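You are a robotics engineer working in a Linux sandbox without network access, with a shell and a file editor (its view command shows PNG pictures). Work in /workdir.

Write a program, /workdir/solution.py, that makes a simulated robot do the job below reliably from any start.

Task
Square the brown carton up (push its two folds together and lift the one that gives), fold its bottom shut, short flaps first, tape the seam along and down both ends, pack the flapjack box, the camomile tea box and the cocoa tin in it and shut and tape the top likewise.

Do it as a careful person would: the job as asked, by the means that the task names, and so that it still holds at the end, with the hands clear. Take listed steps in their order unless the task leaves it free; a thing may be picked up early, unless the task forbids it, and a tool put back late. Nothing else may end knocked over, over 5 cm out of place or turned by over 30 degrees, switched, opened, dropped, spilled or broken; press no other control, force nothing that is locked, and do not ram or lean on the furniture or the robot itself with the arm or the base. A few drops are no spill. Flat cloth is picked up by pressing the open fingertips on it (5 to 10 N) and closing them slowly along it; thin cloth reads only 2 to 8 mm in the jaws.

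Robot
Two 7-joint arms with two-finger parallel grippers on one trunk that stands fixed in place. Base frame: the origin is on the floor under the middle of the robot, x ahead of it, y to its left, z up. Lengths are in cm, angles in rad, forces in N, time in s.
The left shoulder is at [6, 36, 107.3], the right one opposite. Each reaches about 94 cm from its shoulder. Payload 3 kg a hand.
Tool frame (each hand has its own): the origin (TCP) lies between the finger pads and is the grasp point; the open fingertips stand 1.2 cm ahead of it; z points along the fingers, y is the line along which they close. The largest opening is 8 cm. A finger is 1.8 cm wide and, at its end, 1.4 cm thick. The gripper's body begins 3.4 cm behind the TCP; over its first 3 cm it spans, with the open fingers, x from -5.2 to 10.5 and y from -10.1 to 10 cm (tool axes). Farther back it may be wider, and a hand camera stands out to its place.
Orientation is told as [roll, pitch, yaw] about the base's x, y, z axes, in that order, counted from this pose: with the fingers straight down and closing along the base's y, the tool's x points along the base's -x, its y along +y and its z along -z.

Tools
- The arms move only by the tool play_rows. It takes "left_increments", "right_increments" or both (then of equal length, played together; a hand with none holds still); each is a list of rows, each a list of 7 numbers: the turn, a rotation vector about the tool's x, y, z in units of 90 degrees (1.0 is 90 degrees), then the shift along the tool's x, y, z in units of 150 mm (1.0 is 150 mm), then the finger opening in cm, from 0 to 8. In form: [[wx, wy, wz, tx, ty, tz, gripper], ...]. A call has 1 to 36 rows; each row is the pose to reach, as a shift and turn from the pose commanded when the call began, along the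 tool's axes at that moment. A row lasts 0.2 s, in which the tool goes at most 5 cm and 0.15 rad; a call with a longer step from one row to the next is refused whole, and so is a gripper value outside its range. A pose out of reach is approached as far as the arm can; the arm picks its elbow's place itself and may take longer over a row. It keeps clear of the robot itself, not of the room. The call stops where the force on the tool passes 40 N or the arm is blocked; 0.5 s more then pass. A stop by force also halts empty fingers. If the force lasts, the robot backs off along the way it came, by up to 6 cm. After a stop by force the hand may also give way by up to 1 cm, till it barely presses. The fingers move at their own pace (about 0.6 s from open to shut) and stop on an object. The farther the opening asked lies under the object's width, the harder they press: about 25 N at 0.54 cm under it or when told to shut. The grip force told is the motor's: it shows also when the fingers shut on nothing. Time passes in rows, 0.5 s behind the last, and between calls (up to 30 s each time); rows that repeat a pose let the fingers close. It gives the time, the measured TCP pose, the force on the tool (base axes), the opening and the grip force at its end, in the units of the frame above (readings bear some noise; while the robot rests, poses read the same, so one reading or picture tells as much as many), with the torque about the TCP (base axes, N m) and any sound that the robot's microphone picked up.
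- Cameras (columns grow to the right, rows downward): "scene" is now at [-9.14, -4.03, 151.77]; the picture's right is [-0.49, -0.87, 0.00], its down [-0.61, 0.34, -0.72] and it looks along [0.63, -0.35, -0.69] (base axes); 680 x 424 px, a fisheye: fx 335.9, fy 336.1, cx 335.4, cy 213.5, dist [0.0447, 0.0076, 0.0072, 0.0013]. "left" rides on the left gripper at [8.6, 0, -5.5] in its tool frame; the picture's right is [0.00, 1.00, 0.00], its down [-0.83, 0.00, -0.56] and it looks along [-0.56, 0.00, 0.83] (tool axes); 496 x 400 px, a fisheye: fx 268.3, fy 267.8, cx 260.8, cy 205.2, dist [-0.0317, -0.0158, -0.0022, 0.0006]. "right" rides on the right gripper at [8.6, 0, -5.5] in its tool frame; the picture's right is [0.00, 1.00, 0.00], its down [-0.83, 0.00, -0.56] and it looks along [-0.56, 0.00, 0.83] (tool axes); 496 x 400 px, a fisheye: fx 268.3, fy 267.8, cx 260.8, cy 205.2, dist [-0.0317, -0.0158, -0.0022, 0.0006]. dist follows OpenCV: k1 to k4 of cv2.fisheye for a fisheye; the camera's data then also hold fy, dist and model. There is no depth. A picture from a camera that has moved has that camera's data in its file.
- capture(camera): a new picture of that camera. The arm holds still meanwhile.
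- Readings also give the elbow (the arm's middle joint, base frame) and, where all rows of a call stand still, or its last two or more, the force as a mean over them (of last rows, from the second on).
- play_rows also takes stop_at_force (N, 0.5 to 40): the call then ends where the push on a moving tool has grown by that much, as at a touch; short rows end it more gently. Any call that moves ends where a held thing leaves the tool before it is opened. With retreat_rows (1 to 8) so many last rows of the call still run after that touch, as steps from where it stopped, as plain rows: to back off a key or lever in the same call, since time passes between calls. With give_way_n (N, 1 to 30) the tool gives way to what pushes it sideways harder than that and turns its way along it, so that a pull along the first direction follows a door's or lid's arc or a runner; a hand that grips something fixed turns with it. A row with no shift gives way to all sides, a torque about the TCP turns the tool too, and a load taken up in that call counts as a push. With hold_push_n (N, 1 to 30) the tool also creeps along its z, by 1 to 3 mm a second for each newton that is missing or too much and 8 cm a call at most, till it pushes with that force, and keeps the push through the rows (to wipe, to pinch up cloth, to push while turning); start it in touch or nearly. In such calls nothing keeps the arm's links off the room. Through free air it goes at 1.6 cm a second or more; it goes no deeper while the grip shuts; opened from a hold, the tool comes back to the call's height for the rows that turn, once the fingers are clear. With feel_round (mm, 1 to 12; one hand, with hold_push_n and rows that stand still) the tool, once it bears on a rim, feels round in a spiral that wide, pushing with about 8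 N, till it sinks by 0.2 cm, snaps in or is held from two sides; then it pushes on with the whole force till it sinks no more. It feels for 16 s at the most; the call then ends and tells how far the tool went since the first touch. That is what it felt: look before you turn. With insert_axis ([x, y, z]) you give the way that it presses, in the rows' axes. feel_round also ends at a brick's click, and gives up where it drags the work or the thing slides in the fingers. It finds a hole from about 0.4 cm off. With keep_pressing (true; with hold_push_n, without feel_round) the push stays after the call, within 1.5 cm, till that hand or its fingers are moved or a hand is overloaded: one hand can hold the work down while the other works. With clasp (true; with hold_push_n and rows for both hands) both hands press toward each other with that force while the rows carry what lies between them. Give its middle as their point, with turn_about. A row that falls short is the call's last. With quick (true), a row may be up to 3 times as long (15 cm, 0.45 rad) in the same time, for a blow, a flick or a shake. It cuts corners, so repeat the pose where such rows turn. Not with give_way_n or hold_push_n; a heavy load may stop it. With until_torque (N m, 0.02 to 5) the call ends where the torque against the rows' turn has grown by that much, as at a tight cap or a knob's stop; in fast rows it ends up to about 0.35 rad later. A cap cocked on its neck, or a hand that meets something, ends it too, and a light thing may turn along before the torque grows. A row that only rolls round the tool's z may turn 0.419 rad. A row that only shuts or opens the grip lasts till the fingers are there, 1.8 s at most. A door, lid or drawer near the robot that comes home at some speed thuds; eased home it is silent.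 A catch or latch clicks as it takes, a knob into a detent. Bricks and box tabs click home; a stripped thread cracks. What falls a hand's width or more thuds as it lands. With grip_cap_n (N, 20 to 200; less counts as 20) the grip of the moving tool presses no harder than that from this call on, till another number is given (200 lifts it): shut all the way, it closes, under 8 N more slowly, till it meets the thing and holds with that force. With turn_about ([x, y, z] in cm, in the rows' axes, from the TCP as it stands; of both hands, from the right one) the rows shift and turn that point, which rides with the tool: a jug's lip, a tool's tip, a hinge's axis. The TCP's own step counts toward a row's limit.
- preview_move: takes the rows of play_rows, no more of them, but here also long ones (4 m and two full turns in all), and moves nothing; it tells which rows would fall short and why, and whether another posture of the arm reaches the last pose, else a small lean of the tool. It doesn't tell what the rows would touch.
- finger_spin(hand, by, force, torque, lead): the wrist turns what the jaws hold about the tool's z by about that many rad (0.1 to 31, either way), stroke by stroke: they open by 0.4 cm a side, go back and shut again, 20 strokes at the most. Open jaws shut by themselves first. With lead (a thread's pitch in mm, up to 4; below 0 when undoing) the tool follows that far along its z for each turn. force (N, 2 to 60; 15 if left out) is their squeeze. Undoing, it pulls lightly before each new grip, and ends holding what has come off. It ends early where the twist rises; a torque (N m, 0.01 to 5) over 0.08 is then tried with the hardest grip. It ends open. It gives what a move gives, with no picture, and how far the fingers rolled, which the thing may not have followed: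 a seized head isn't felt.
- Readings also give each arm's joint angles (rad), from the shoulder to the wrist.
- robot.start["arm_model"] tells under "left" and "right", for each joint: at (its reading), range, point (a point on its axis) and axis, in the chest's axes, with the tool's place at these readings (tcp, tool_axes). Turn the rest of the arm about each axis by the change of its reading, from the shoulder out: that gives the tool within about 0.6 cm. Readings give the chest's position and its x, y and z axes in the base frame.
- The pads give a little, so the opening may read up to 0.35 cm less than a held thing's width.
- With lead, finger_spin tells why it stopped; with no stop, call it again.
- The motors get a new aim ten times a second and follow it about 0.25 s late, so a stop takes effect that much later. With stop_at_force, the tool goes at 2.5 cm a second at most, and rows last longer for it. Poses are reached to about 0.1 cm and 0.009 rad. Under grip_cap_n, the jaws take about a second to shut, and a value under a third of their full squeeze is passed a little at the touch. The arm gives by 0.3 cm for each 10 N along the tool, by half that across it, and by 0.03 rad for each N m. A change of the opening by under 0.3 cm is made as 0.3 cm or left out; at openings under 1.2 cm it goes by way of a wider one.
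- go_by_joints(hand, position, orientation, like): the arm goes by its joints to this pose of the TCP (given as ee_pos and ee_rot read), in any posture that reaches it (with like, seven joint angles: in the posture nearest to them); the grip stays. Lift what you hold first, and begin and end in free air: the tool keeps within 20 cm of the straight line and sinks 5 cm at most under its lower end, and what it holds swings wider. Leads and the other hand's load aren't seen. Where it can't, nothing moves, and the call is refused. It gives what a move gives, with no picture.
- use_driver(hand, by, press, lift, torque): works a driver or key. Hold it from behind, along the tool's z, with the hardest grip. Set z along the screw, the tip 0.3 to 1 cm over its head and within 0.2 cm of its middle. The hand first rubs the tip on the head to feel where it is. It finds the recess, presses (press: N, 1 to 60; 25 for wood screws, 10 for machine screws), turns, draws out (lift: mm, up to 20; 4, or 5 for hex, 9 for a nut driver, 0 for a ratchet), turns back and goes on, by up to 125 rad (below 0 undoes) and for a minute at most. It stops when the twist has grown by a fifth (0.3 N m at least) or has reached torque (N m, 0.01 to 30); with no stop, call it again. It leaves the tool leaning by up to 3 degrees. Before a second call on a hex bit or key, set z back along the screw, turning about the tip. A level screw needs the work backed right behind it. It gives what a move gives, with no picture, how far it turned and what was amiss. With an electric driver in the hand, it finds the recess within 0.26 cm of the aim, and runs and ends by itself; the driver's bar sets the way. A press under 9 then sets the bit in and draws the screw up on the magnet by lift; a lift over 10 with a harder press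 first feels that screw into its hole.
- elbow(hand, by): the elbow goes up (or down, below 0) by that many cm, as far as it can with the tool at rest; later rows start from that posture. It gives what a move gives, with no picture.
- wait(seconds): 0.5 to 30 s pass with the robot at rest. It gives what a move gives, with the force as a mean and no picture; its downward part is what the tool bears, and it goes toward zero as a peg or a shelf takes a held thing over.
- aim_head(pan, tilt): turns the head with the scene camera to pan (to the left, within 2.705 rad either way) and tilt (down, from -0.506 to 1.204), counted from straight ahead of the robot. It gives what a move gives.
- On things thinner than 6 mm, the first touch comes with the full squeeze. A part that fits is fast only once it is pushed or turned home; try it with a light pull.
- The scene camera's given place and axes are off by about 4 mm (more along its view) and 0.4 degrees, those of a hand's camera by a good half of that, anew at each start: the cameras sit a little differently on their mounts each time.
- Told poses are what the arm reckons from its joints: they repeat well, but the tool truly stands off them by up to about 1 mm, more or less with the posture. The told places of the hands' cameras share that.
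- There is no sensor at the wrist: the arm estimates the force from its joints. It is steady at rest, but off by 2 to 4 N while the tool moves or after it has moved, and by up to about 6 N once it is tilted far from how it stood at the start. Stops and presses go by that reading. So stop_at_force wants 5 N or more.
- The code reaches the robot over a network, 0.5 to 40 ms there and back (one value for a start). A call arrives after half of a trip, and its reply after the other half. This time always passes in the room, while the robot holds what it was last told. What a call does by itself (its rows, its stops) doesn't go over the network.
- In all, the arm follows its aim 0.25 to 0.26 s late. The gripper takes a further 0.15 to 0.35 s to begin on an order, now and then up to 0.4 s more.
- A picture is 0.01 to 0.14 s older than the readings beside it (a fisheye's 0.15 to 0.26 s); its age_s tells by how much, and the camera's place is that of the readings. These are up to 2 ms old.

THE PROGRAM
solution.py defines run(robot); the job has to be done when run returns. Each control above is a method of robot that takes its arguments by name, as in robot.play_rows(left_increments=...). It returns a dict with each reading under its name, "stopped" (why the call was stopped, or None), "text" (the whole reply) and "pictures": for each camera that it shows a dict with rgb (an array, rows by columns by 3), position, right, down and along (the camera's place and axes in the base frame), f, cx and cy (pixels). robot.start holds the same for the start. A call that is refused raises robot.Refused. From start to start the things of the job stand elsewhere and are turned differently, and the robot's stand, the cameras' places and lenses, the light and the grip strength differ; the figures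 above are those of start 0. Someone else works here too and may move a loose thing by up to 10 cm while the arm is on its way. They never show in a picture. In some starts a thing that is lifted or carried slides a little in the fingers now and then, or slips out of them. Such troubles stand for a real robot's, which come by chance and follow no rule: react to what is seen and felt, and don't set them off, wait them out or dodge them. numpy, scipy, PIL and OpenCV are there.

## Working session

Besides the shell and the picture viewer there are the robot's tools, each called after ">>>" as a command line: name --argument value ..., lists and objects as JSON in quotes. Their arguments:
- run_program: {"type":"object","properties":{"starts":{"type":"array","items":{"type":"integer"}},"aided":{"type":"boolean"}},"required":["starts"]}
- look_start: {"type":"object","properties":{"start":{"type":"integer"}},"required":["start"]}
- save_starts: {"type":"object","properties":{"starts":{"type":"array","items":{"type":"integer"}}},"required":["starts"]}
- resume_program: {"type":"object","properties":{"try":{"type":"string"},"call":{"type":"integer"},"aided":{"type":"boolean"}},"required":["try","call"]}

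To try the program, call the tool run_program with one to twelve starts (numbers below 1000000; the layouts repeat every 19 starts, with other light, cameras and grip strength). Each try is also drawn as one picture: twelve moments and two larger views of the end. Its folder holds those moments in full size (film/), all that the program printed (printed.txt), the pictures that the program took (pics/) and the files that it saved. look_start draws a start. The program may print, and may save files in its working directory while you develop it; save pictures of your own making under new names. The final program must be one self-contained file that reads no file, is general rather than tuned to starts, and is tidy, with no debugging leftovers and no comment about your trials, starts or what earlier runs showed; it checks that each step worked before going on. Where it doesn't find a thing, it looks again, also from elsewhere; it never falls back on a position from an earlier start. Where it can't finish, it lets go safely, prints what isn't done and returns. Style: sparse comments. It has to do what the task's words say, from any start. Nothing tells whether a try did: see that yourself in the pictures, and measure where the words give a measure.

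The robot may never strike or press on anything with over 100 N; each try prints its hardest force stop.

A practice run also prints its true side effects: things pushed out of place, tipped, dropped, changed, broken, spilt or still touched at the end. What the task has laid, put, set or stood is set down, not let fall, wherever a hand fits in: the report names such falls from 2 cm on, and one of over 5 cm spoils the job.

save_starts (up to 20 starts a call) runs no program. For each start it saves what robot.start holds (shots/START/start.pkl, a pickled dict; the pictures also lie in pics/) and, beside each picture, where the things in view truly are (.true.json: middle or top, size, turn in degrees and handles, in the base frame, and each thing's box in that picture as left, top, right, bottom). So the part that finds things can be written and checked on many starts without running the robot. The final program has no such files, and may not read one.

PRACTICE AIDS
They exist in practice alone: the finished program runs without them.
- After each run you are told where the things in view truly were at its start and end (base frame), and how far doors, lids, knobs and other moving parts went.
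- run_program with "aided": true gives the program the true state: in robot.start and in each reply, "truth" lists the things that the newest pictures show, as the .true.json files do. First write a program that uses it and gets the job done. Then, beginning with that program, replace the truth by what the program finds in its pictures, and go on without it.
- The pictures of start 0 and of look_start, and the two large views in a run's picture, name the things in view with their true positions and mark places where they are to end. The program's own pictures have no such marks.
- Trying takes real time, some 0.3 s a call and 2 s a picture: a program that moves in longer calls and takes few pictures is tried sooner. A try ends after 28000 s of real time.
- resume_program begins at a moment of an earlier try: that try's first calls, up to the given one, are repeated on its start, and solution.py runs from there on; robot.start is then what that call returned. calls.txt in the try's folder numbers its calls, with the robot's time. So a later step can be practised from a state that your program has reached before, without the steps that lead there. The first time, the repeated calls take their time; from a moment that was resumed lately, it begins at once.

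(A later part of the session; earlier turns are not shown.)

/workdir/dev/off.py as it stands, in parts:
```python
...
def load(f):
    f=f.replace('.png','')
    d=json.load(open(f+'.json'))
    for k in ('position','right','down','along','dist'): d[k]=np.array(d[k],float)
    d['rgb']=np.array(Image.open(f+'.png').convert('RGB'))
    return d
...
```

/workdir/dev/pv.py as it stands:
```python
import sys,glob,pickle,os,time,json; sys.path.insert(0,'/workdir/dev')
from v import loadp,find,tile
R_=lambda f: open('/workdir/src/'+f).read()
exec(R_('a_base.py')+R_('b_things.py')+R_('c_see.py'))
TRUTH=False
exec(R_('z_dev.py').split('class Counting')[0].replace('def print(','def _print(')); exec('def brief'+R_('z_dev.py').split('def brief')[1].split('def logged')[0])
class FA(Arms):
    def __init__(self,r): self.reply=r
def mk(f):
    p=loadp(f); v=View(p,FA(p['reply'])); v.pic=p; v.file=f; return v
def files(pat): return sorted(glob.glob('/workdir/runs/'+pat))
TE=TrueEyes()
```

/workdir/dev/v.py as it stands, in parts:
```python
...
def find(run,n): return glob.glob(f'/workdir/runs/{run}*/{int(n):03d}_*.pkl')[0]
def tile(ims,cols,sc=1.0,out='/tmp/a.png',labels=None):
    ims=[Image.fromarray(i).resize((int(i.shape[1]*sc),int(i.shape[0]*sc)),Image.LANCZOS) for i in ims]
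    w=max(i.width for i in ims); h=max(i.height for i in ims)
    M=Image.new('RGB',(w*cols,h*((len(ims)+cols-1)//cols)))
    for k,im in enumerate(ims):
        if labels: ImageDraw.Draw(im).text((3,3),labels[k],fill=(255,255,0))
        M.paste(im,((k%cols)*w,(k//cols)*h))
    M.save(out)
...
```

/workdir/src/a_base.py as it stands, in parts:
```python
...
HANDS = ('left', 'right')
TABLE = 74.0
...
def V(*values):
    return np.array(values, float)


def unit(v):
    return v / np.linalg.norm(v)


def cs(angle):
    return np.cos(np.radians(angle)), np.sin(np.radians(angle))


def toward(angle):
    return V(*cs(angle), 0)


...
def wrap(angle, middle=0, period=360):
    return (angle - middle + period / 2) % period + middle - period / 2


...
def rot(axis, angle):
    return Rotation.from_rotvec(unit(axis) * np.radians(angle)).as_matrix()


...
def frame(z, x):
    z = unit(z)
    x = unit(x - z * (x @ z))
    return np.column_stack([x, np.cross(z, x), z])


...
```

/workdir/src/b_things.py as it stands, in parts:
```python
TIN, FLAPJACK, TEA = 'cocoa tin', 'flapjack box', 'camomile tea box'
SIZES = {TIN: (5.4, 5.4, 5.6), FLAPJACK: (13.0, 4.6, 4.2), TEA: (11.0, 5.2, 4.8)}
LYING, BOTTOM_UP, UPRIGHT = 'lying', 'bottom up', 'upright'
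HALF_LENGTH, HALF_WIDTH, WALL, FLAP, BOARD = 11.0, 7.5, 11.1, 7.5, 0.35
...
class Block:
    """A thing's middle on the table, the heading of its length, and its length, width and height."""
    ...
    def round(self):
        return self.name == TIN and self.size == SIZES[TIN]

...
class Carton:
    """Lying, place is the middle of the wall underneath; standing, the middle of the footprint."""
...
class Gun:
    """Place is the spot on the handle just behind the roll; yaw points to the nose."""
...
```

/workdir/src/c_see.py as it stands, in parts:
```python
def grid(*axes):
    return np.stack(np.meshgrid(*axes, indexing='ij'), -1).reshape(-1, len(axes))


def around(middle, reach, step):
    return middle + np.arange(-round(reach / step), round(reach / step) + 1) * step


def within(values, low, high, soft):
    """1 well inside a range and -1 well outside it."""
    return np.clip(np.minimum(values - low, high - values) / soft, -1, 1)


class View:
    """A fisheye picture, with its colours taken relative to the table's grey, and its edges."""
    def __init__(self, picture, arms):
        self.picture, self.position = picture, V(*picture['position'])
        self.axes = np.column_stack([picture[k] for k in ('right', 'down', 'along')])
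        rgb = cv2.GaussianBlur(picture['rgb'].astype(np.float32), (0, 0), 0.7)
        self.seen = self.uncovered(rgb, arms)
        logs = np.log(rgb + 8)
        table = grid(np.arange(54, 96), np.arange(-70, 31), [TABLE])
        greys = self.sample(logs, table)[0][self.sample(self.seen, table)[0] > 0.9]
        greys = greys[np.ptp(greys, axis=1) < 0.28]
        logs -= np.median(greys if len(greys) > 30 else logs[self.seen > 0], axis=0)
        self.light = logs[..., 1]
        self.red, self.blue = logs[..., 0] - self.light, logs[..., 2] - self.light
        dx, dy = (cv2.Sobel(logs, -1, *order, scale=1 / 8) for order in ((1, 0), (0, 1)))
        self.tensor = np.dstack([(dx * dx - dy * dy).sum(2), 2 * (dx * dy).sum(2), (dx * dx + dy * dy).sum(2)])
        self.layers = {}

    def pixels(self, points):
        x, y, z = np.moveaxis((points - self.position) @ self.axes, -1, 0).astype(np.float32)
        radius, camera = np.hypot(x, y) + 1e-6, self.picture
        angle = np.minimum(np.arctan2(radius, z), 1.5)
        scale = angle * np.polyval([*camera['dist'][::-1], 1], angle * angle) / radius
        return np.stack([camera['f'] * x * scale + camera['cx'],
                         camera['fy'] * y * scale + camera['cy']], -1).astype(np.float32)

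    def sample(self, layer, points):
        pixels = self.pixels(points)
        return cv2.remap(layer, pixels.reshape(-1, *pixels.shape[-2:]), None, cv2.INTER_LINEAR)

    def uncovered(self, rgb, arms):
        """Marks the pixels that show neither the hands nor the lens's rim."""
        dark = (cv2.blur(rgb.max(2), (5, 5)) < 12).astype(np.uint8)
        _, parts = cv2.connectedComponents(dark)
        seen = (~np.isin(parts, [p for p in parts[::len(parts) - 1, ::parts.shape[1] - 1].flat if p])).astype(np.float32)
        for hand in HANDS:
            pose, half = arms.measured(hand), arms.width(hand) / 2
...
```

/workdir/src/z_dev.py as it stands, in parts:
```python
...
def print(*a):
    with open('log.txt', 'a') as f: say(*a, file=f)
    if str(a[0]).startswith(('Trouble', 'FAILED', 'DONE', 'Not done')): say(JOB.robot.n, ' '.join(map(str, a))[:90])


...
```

View /tmp/a.png

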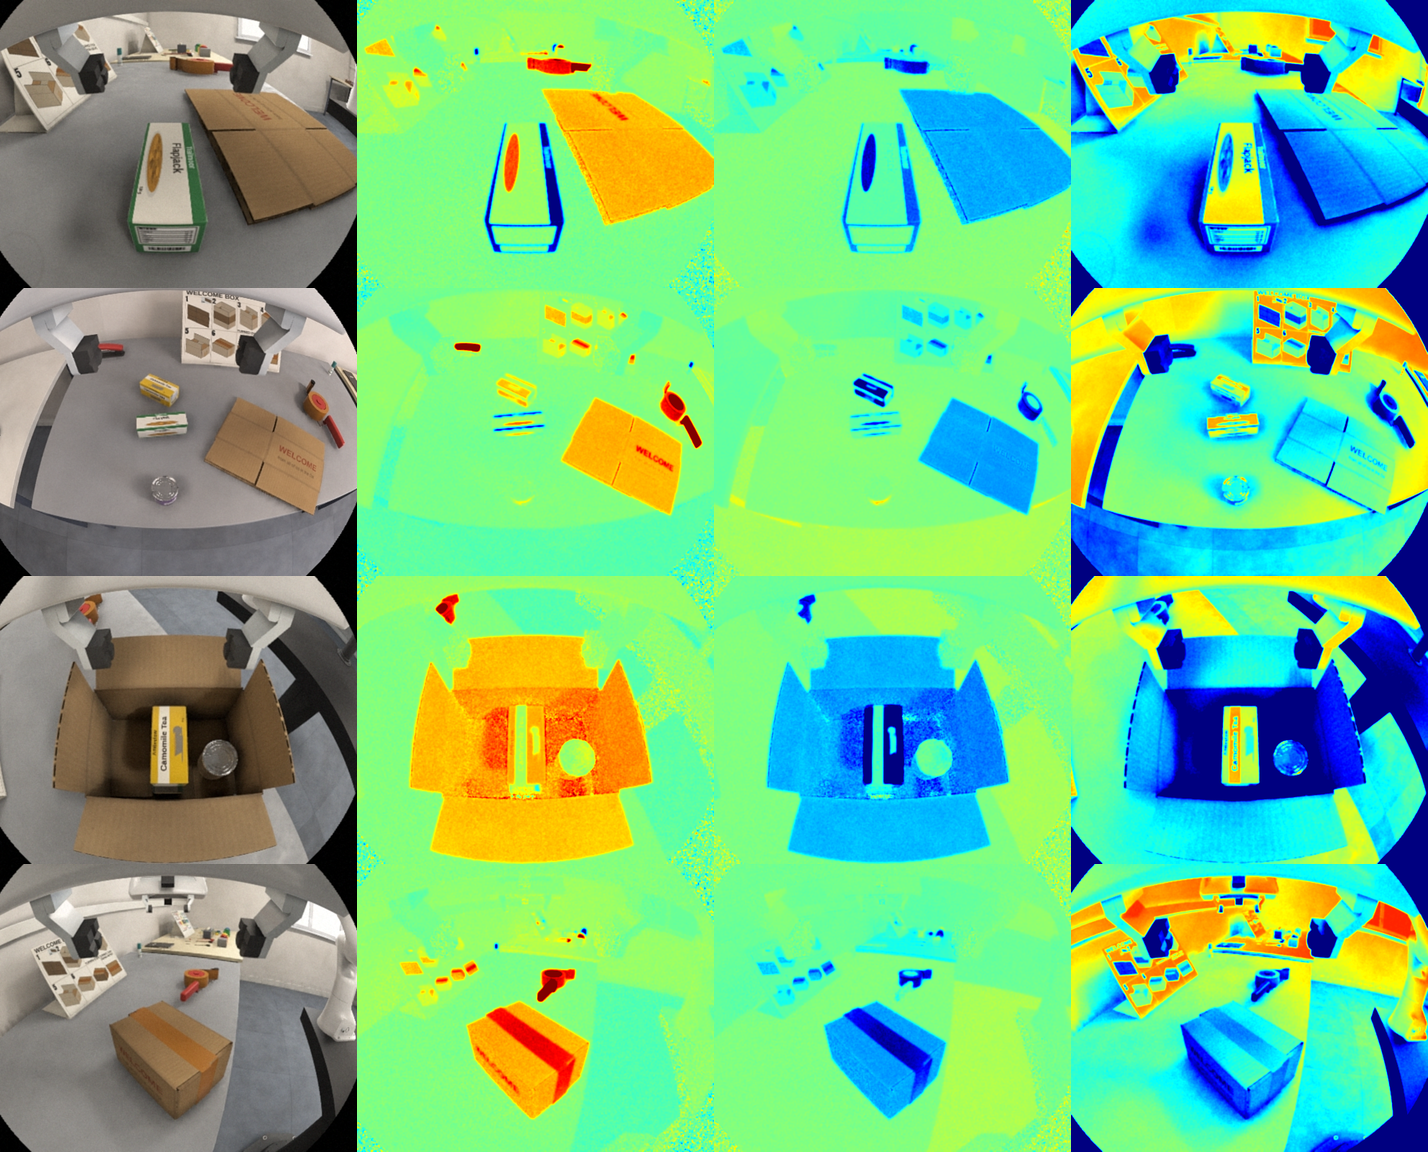

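```bash
cd /workdir && python - <<'E'
s=open('src/c_see.py').read()
s=s.replace("""        self.light = logs[..., 1]
        self.red, self.blue = logs[..., 0] - self.light, logs[..., 2] - self.light
        dx, dy = (cv2.Sobel(logs, -1, *order, scale=1 / 8) for order in ((1, 0), (0, 1)))
        self.tensor = np.dstack([(dx * dx - dy * dy).sum(2), 2 * (dx * dy).sum(2), (dx * dx + dy * dy).sum(2)])
        self.layers = {}
""","""        self.light = logs[..., 1]
        self.red, self.blue = logs[..., 0] - self.light, logs[..., 2] - self.light
        dx, dy = (cv2.Sobel(np.log(rgb + 25), -1, *order, scale=1 / 8) for order in ((1, 0), (0, 1)))
        tensor = np.dstack([(dx * dx - dy * dy).sum(2), 2 * (dx * dy).sum(2), (dx * dx + dy * dy).sum(2)])
        self.edges = {}
        for blur, faint in ((0.3, 0.004), (1.2, 0.0015), (3.0, 0.0008)):
            smooth = cv2.GaussianBlur(tensor, (0, 0), blur)
            self.edges[blur] = np.dstack([smooth[..., :2] / (smooth[..., 2:] + faint), self.seen]) * self.seen[..., None]
        self.colours = {name: layer * self.seen for name, layer in self.classify(tensor[..., 2]).items()}

    def classify(self, slope):
        red, blue, light = self.red, self.blue, self.light
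        grey = within(np.hypot(red, blue), -1, 0.13, 0.05)
        busy = within(np.sqrt(cv2.GaussianBlur(slope, (0, 0), 1.5)), 0.05, 9, 0.02)
        bare = np.minimum.reduce([grey, -busy, within(light, -9, 0.3, 0.08)])
        board = np.minimum(within(red, 0.1, 0.65, 0.05), within(blue, -0.95, -0.16, 0.08))
        printed = np.minimum(np.minimum(-bare, -board), 0.3)
        return {'board': board, 'clear': -board, 'bare': bare, 'lid': np.minimum(grey, np.maximum(busy, -0.3)),
                'orange': np.minimum(within(red, 0.3, 0.6, 0.04), within(blue, -1.1, -0.42, 0.08)),
                'red': within(red, 0.58, 9, 0.1), 'metal': -bare * 0.3,
                TIN: np.maximum(printed, within(np.minimum(red, blue), 0.04, 9, 0.04)),
                FLAPJACK: np.maximum(printed, within(red, -9, -0.13, 0.06)),
                TEA: np.maximum(printed, np.minimum(within(blue, -9, -0.7, 0.15), within(red, 0, 0.33, 0.05)))}
""")
s+='''

class Shape:
    """Sample points on a thing's faces and edges, in its own frame."""

    def __init__(self, spacing):
        self.spacing, self.faces, self.spots, self.edges = spacing, [], {}, []

    def steps(self, side, spacing):
        count = max(1, round(np.linalg.norm(side) / spacing))
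        return (np.arange(count) + 0.5) / count

    def edge(self, start, side):
        self.edges += [(start + side * k, unit(side)) for k in self.steps(side, self.spacing / 2)]

    def paint(self, colour, corner, u, v):
        shares = grid(self.steps(u, self.spacing), self.steps(v, self.spacing))
        self.spots.setdefault(colour, []).extend(corner + shares @ np.array([u, v]))

    def face(self, colour, corner, u, v, edges='bt'):
        """A parallelogram with some of its bottom, top, left and right edges."""
        self.faces.append((corner, np.linalg.inv(np.array([u, v, unit(np.cross(u, v))]))))
        self.paint(colour, corner, u, v)
        for name in edges:
            self.edge(*{'b': (corner, u), 't': (corner + v, u), 'l': (corner, v), 'r': (corner + u, v)}[name])

    def walls(self, colour, outline, side, edges='btl'):
        for p, q in zip(outline, np.roll(outline, -1, 0)):
            self.face(colour, p, q - p, side, edges)

    def box(self, colour, corner, u, v, w):
        self.walls(colour, [corner, corner + u, corner + u + v, corner + v], w)
        self.face(colour, corner + w, u, v, '')

    def ring(self, middle, radius):
        return [middle + toward(a) * radius for a in range(0, 360, 20)]

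    def drum(self, colour, lid, foot, radius, height):
        self.walls(colour, self.ring(foot, radius), Z * height, 'bt')
        half = radius * 0.75
        self.face(lid, foot + V(-half, -half, height), X * 2 * half, Y * 2 * half, '')

    def apron(self, colour, outline):
        """The table round a footprint."""
        for p, q in zip(outline, np.roll(outline, -1, 0)):
            out = np.cross(unit(q - p), Z)
            self.paint(colour, p + out * 0.5, q - p, out * self.spacing)

    def finish(self):
        self.corners, self.inverses = map(np.array, zip(*self.faces))
        self.edges = np.array(self.edges)
        self.spots = {colour: np.array(points) for colour, points in self.spots.items()}
        return self

    def visible(self, points, eye):
        start = (points[None] - self.corners[:, None]) @ self.inverses
        rays = eye - points
        rays = (rays / np.linalg.norm(rays, axis=1, keepdims=True)) @ self.inverses
        travel = -start[..., 2] / np.where(np.abs(rays[..., 2]) < 1e-6, 1e-6, rays[..., 2])
        hits = start[..., :2] + rays[..., :2] * travel[..., None]
        return ~((travel > 0.05) & (np.abs(hits - 0.5) < 0.5).all(-1)).any(0)

    def evidence(self, views, places, yaw, blur, from_above=False):
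        """For each place, how well each edge sample and each face sample agrees with the pictures."""
        R, middle = rot(Z, yaw), places.mean(0)
        edges, colours = [], []
        for view in views:
            eye = Z * 999 if from_above else (view.position - middle) @ R
            points, tangents = np.moveaxis(self.edges[self.visible(self.edges[:, 0], eye)] @ R.T, 1, 0)
            run = view.pixels(middle + points + tangents * 0.3) - view.pixels(middle + points)
            double = 2 * np.arctan2(run[:, 0], -run[:, 1])
            found = view.sample(view.edges[blur], places[:, None] + points)
            edges.append(found[..., 0] * np.cos(double) + found[..., 1] * np.sin(double) - 0.2 * found[..., 2])
            for colour, spots in self.spots.items():
                spots = spots[self.visible(spots, eye)]
                if len(spots):
                    colours.append(view.sample(view.colours[colour], places[:, None] + spots @ R.T))
        return np.hstack(edges), np.hstack(colours)

    def scores(self, views, places, yaw, blur, from_above=False):
        edges, colours = self.evidence(views, places, yaw, blur, from_above)
        return edges.mean(1) + colours.mean(1)

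    def polish(self, views, place, yaw, rounds):
        """Searches ever closer round a pose; a round is (step, turn, blur)."""
        for step, turn, blur in rounds:
            places = grid(around(place[0], 3 * step, step), around(place[1], 3 * step, step), [place[2]])
            yaws = around(yaw, 3 * turn, turn) if turn else [yaw]
            scores = np.array([self.scores(views, places, y, blur) for y in yaws])
            i, j = np.unravel_index(scores.argmax(), scores.shape)
            place, yaw = places[j], yaws[i]
        return scores.max(), place, yaw

    def locate(self, views, places, yaws, rounds, tries=3):
        """The best pose, as (score, place, yaw), that grows out of one of the likeliest places."""
        if not len(places):
            return -1, None, None
        scores = np.array([self.scores(views, places, y, 3.0, np.ptp(places, axis=0).max() > 25) for y in yaws])
        fits = []
        for _ in range(tries):
            i, j = np.unravel_index(scores.argmax(), scores.shape)
            fits.append(self.polish(views, places[j], yaws[i], rounds))
            scores[:, np.linalg.norm(places - places[j], axis=1) < 3] = -9
        return max(fits, key=lambda fit: fit[0])


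def rectangle(corner, u, v):
    return [corner, corner + u, corner + u + v, corner + v]


def item_shape(name, size):
    shape, (length, width, height) = Shape(1.0), size
    if name == TIN and size == SIZES[TIN]:
        shape.drum(TIN, 'lid', V(0, 0, 0), width / 2, height)
        shape.apron('bare', shape.ring(V(0, 0, 0), width / 2 + 0.7))
    else:
        corner = V(-length / 2, -width / 2, 0)
        shape.box(name, corner, X * length, Y * width, Z * height)
        shape.apron('bare', rectangle(corner, X * length, Y * width))
    return shape.finish()


def gun_shape(overturned):
    shape, roll = Shape(1.0), V(7.6, -2.5 if overturned else 2.5, 0.5)
    shape.box('red', V(-11.1, -1.1, 1.4), X * 12.3, Y * 2.2, Z * 3.0)
    shape.walls('orange', shape.ring(roll, 5.4), Z * 4.8, 'bt')
    shape.face('metal' if overturned else 'red', roll + V(-2.6, -2.6, 4.8), X * 5.2, Y * 5.2, '')
    if not overturned:
        shape.spots['orange'] += shape.ring(roll + Z * 4.8, 4.6)
        hub = shape.ring(roll + Z * 4.8, 3.8)
        for p, q in zip(hub, np.roll(hub, -1, 0)):
            shape.edge(p, q - p)
    return shape.finish()


def carton_shape(carton):
    shape, (co, si) = Shape(2.0), cs(carton.skew)
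    length = X * 2 * (HALF_LENGTH + BOARD)
    if carton.stance == LYING:
        corner, depth = V(-HALF_LENGTH - BOARD, -WALL / 2 - FLAP, 0), Y * (WALL + 2 * FLAP)
        side = V(15 * co, 0, 15 * si + 2 * BOARD)
        if carton.skew < 5:
            shape.face('board', corner + V(BOARD, 0, 0.8), X * 37, depth, 'btlr')
            shape.apron('clear', rectangle(corner, X * 37.7, depth))
        else:
            shape.walls('board', rectangle(corner, length, side), depth)
            shape.apron('clear', rectangle(corner, length, depth))
        return shape.finish()
    side = V(15 * co * (1 if carton.stance == BOTTOM_UP else -1), 15 * si + 2 * BOARD, 0)
    outline, height = rectangle(-(length + side) / 2, length, side), Z * (carton.rim - TABLE)
    shape.walls('board', outline, height)
    shape.apron('clear', outline)
    for name, p, q in zip(('right', 'far', 'left', 'near'), outline, np.roll(outline, -1, 0)):
        if name in carton.flaps:
            (co, si), way = cs(carton.flaps[name]), unit(q - p)
            inward = np.cross(Z, way)
            hinge = p + height + way * BOARD + inward * BOARD * (1 - co) + Z * BOARD * (si - (name not in HANDS))
            shape.face('board', hinge, q - p - way * 2 * BOARD, (Z * co + inward * si) * FLAP, 'tlr')
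    return shape.finish()


FINE = ((0.5, 3, 1.2), (0.2, 1.2, 1.2), (0.07, 0.4, 0.3))


class Eyes:
    """Finds the things in pictures by fitting their known shapes to edges and colours."""

    def view(self, picture, arms):
        return View(picture, arms)

    def likely_places(self, view, colour, height, step=1.0):
        places = grid(np.arange(42, 104, step), np.arange(-80, 56, step), [TABLE])
        spread = cv2.dilate(view.colours[colour], np.ones((7, 7)))
        return places[view.sample(spread, places + Z * height)[0] > 0.6]

    def table_edges(self, views):
        """The x of the table's front edge and the y of its left one."""
        view = views[0]
        xs, ys = np.arange(42, 59, 0.2), np.arange(28, 60, 0.2)
        light = np.median(view.sample(view.light, grid(xs, np.arange(-10, 28), [TABLE]).reshape(len(xs), -1, 3)), 1)
        front = xs[2 + np.argmax(light[4:] - light[:-4])]
        light = np.median(view.sample(view.light, grid(np.arange(57, 85), ys, [TABLE]).reshape(-1, len(ys), 3)), 0)
        return front, ys[3 + np.argmax(light[:-4] - light[4:] > 0.15)]

    def item(self, view, name, guess=None):
        size = SIZES[name]
        places = self.likely_places(view, 'lid' if name == TIN else name, size[2])
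        yaws, rounds = (([0], [(step, 0, blur) for step, _, blur in FINE]) if name == TIN else (range(0, 180, 12), FINE))
        self.score, place, yaw = item_shape(name, size).locate([view], places, yaws, rounds, 5 if name == TIN else 2)
        return Block(place, yaw, size, name) if self.score > 0 else None

    def gun(self, view):
        fits = []
        for overturned in (False, True):
            places = self.likely_places(view, 'red', 4.4)
            fits.append((*gun_shape(overturned).locate([view], places, range(-180, 180, 10), FINE, 2), overturned))
        self.score, place, yaw, overturned = max(fits, key=lambda fit: fit[0])
        return Gun(place, wrap(yaw), overturned) if self.score > 0 else None

    def flat_carton(self, views):
        places = grid(np.arange(50, 92, 2), np.arange(-45, 15, 2), [TABLE])
        shape = carton_shape(Carton(LYING, None, 0, 2))
        self.score, place, yaw = shape.locate(views, places, range(-155, -24, 6), ((0.8, 2, 3.0), *FINE[1:]), 2)
        return Carton(LYING, place, yaw, 2) if self.score > 0 else None

    def carton(self, views, guess, stances):
        fits = []
        for stance in stances:
            box = Carton(stance, guess.place, guess.yaw)
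            places = grid(around(guess.place[0], 12, 1.5), around(guess.place[1], 12, 1.5), [TABLE])
            _, box.place, box.yaw = carton_shape(box).locate(views, places, around(guess.yaw, 40, 8), FINE[:1], 1)
            for rounds in (FINE[:2], FINE[1:]):
                for side in ('right', 'left', 'far', 'near') if stance != LYING else ():
                    angles = np.arange(-72, 97, 3) if rounds == FINE[:2] else np.arange(-72, 97, 1.5)
                    box = self.likeliest(views, [replace(box, flaps={**box.flaps, side: a}) for a in angles])
                box = self.likeliest(views, [replace(box, skew=a) for a in np.arange(78, 93, 1.5)])
                score, box.place, box.yaw = carton_shape(box).polish(views, box.place, box.yaw, rounds)
            fits.append((score, box))
        self.score, box = max(fits, key=lambda fit: fit[0])
        return box if self.score > 0 else None

    def likeliest(self, views, boxes):
        def support(box):
            edges, colours = carton_shape(box).evidence(views, box.place[None], box.yaw, 1.2)
            return edges.sum() + np.minimum(colours, 0).sum()

        return max(boxes, key=support)


'''
open('src/c_see.py','w').write(s)
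E
cat >> dev/pv.py <<'E'
EY=Eyes()
def draw(v,shape,place,yaw,im=None,col=(0,255,0)):
    im=v.pic['rgb'].copy() if im is None else im; R=rot(Z,yaw); P=shape.edges[:,0]; P=P[shape.visible(P,(v.position-place)@R)]
    for x,y in v.pixels(place+P@R.T): cv2.circle(im,(int(x*16),int(y*16)),10,col,-1,cv2.LINE_AA,4)
    return im
def up(im): return np.ascontiguousarray(im[::-1,::-1])
def truth_at(v):
    return v
E
cat > dev/t_items.py <<'E'
exec(open('/workdir/dev/pv.py').read())
for f in [f for pat in sys.argv[1:] for f in files(pat+'/*_left.pkl')]:
    p=pickle.load(open(f,'rb'))
    if p['stage'] not in ('look round','clear the table','pack the three things'): continue
    if p['stage']=='pack the three things' and p['reply']['left_ee_pos'][2]>95: continue
    v=mk(f); out=[]; t0=time.time()
    for n in SIZES:
        b=EY.item(v,n); t=TE.item(v,n)
        out.append('%s %.2f '%(n[:4],EY.score)+('none' if not b else 'NOTRUE' if not t else 'd%.1f %5.2f,%5.2f %4.0f'%(np.linalg.norm(t.place-v.position)/10,*(b.place-t.place)[:2],0 if n==TIN else wrap(b.yaw-t.yaw,0,180))))
    print(f[14:-9],' | '.join(out),'%.1fs'%(time.time()-t0))
E
python dev/t_items.py '056*' 058_start5 058_start6
```

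```text
056_start0/003 coco 0.67 d4.8 -0.20,-0.03    0 | flap 0.76 d5.4 -0.20,-0.20    0 | camo 0.59 d6.0 -0.59,-0.33    0 0.2s
056_start0/007 coco 0.67 d4.8 -0.20, 0.04    0 | flap 0.77 d5.4 -0.24,-0.17    1 | camo 0.57 d6.0 -0.53,-0.33    0 0.1s
056_start0/013 coco 0.97 d5.0  0.16, 0.44    0 | flap 0.87 d4.9 -0.11, 0.30   -0 | camo 0.81 d4.7 -0.27, 0.50    1 0.1s
056_start0/016 coco 0.41 d2.8 40.01,-71.61    0 | flap 0.30 d2.2  0.29, 0.30    3 | camo 0.86 d1.7 -0.20, 0.00   -1 0.1s
056_start0/025 coco 1.03 d2.4  0.11, 0.11    0 | flap 0.70 d1.8 -0.21, 0.03   -2 | camo 0.33 d2.4  0.67,-27.43   -5 0.1s
056_start0/034 coco 0.86 d2.0 -0.07, 0.03    0 | flap -1.00 none | camo -1.00 none 0.0s
056_start0/040 coco 0.76 d5.0 -0.20,-0.03    0 | flap 0.80 d5.3 -0.24,-0.14    0 | camo 0.73 d5.7 -0.53,-0.43    0 0.1s
056_start0/042 coco 0.78 d2.1  0.00, 0.10    0 | flap -1.00 none | camo -1.00 none 0.0s
056_start0/235 coco 0.60 d2.3  0.11, 0.07    0 | flap 0.75 d2.6 -0.03, 0.03    1 | camo 0.45 d3.2 -3.06, 3.36   84 0.1s
056_start0/251 coco 0.28 d4.6 12.40,36.03    0 | flap 0.52 d2.2  0.09,-0.03    4 | camo 0.67 d2.4  0.10, 0.07    0 0.1s
056_start0/266 coco 0.18 d4.9 22.37,34.53    0 | flap -1.00 none | camo 0.84 d2.2  0.13, 0.00    2 0.1s
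058_start5/003 coco 0.53 d4.5 -0.03,-0.07    0 | flap 0.75 d5.6 -0.50,-0.07   -0 | camo 0.59 d5.4 -0.63, 0.00    2 0.1s
058_start5/007 coco 0.99 d3.8  1.04, 0.57    0 | flap 0.63 d3.0  0.44, 0.57    0 | camo 0.84 d2.0  0.23, 0.20    1 0.1s
058_start5/016 coco 0.83 d2.1 -0.03, 0.27    0 | flap 0.07 d3.9 -1.50, 4.94   77 | camo -1.00 none 0.1s
058_start5/025 coco 0.69 d3.4 38.89,-108.86    0 | flap 0.40 d1.8 -0.24, 0.59   -2 | camo -1.00 none 0.1s
058_start5/210 coco 0.88 d2.3 -0.03, 0.30    0 | flap 0.72 d2.6 -0.10, 0.30    1 | camo 0.46 d3.2 -5.83, 4.06   88 0.1s
058_start5/226 coco 0.34 d4.5  9.10,36.03    0 | flap 0.86 d2.2  0.17, 0.06    0 | camo 0.61 d2.4  0.03, 0.23   -1 0.1s
058_start5/241 coco 0.13 d4.8 19.60,34.69    0 | flap -1.00 none | camo 0.76 d2.2 -0.17, 0.37    0 0.1s
058_start6/003 coco 0.61 d4.6 -0.20, 0.47    0 | flap 0.76 d5.3  0.17, 0.17   -1 | camo 0.64 d6.2 -0.50, 0.23   -0 0.1s
058_start6/007 coco 0.64 d4.6  0.14, 0.29    0 | flap 0.76 d5.3  0.20, 0.17   -0 | camo 0.61 d6.2 -0.50, 0.24   -0 0.1s
058_start6/013 coco 0.96 d4.6 -0.20, 0.13    0 | flap 0.81 d4.5 -0.04, 0.03   -1 | camo 0.71 d4.9 -0.30, 0.30   -1 0.1s
058_start6/015 coco 0.56 d4.6 -0.20, 0.47    0 | flap 0.76 d5.3  0.17, 0.10   -1 | camo 0.65 d6.2 -0.50, 0.10    0 0.1s
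058_start6/019 coco 0.93 d4.6 -0.20, 0.13    0 | flap 0.37 d4.5  0.23, 0.06  -11 | camo 0.70 d4.9 -0.26, 0.24   -1 0.1s
058_start6/024 coco 1.08 d2.6 -0.40,-0.16    0 | flap 0.58 d1.9  0.16,-0.37    0 | camo 1.05 d2.3  0.37,-0.37   -1 0.1s
058_start6/033 coco 0.89 d2.0  0.13, 0.07    0 | flap -0.04 none | camo 0.56 d4.0 -0.93, 0.50    2 0.1s
058_start6/042 coco 0.08 d2.8 44.43,-79.19    0 | flap -1.00 none | camo 1.14 d1.9  0.07, 0.13   -1 0.1s
058_start6/047 coco 0.23 d2.5 44.60,-108.41    0 | flap 0.08 d2.1  4.06, 0.03  -37 | camo 0.84 d1.8  0.20, 0.07    0 0.1s
058_start6/049 coco 0.41 d3.4 11.87,21.07    0 | flap 0.58 d2.9 -0.16, 0.57    2 | camo 1.11 d1.9  0.14, 0.44    1 0.1s
058_start6/269 coco 0.80 d2.3  0.20,-0.17    0 | flap 0.37 d3.2  0.80,-0.17    0 | camo 0.57 d2.6  0.96,-0.49  -10 0.1s
058_start6/285 coco 0.35 d4.9 22.53,35.66    0 | flap 0.85 d2.2  0.03,-0.37    0 | camo 0.66 d2.4 -0.16,-0.20    1 0.1s
058_start6/300 coco 0.20 d4.6 13.00,34.16    0 | flap -1.00 none | camo 0.81 d2.2  0.03,-0.20    1 0.1s
```

```bash
cd /workdir && cat > /tmp/t.py <<'E'
exec(open('/workdir/dev/pv.py').read())
ims=[]
for run,n,name in (('058_start5',25,FLAPJACK),('056',251,FLAPJACK),('058_start6',24,FLAPJACK),('058_start5',7,TIN),('056',235,TEA),('056',235,TIN)):
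    v=mk(find(run,n)); b=EY.item(v,name); t=TE.item(v,name); sh=item_shape(name,SIZES[name])
    im=draw(v,sh,b.place,b.yaw,col=(255,0,0)); im=draw(v,sh,t.place,t.yaw,im,(0,0,255))
    x,y=v.pixels(t.place+Z*3).astype(int); x=np.clip(x,110,386); y=np.clip(y,110,290); ims.append(up(im[y-110:y+110,x-110:x+110]))
    e,c=sh.evidence([v],b.place[None],b.yaw,.3); e2,c2=sh.evidence([v],t.place[None],t.yaw,.3); print(e.mean(),c.mean(),e2.mean(),c2.mean())
tile(ims,3,2)
E
python /tmp/t.py
```

```text
0.17059909 0.1584592 0.047576472 0.032653175
0.26027966 0.25757304 0.5315878 0.38159338
0.36960617 0.20425166 0.054125868 0.25709602
0.3182925 0.6699094 0.105037555 0.63269305
0.19177976 0.26349 0.20948105 0.21539286
0.3280773 0.2767459 0.30277994 0.28854734
```

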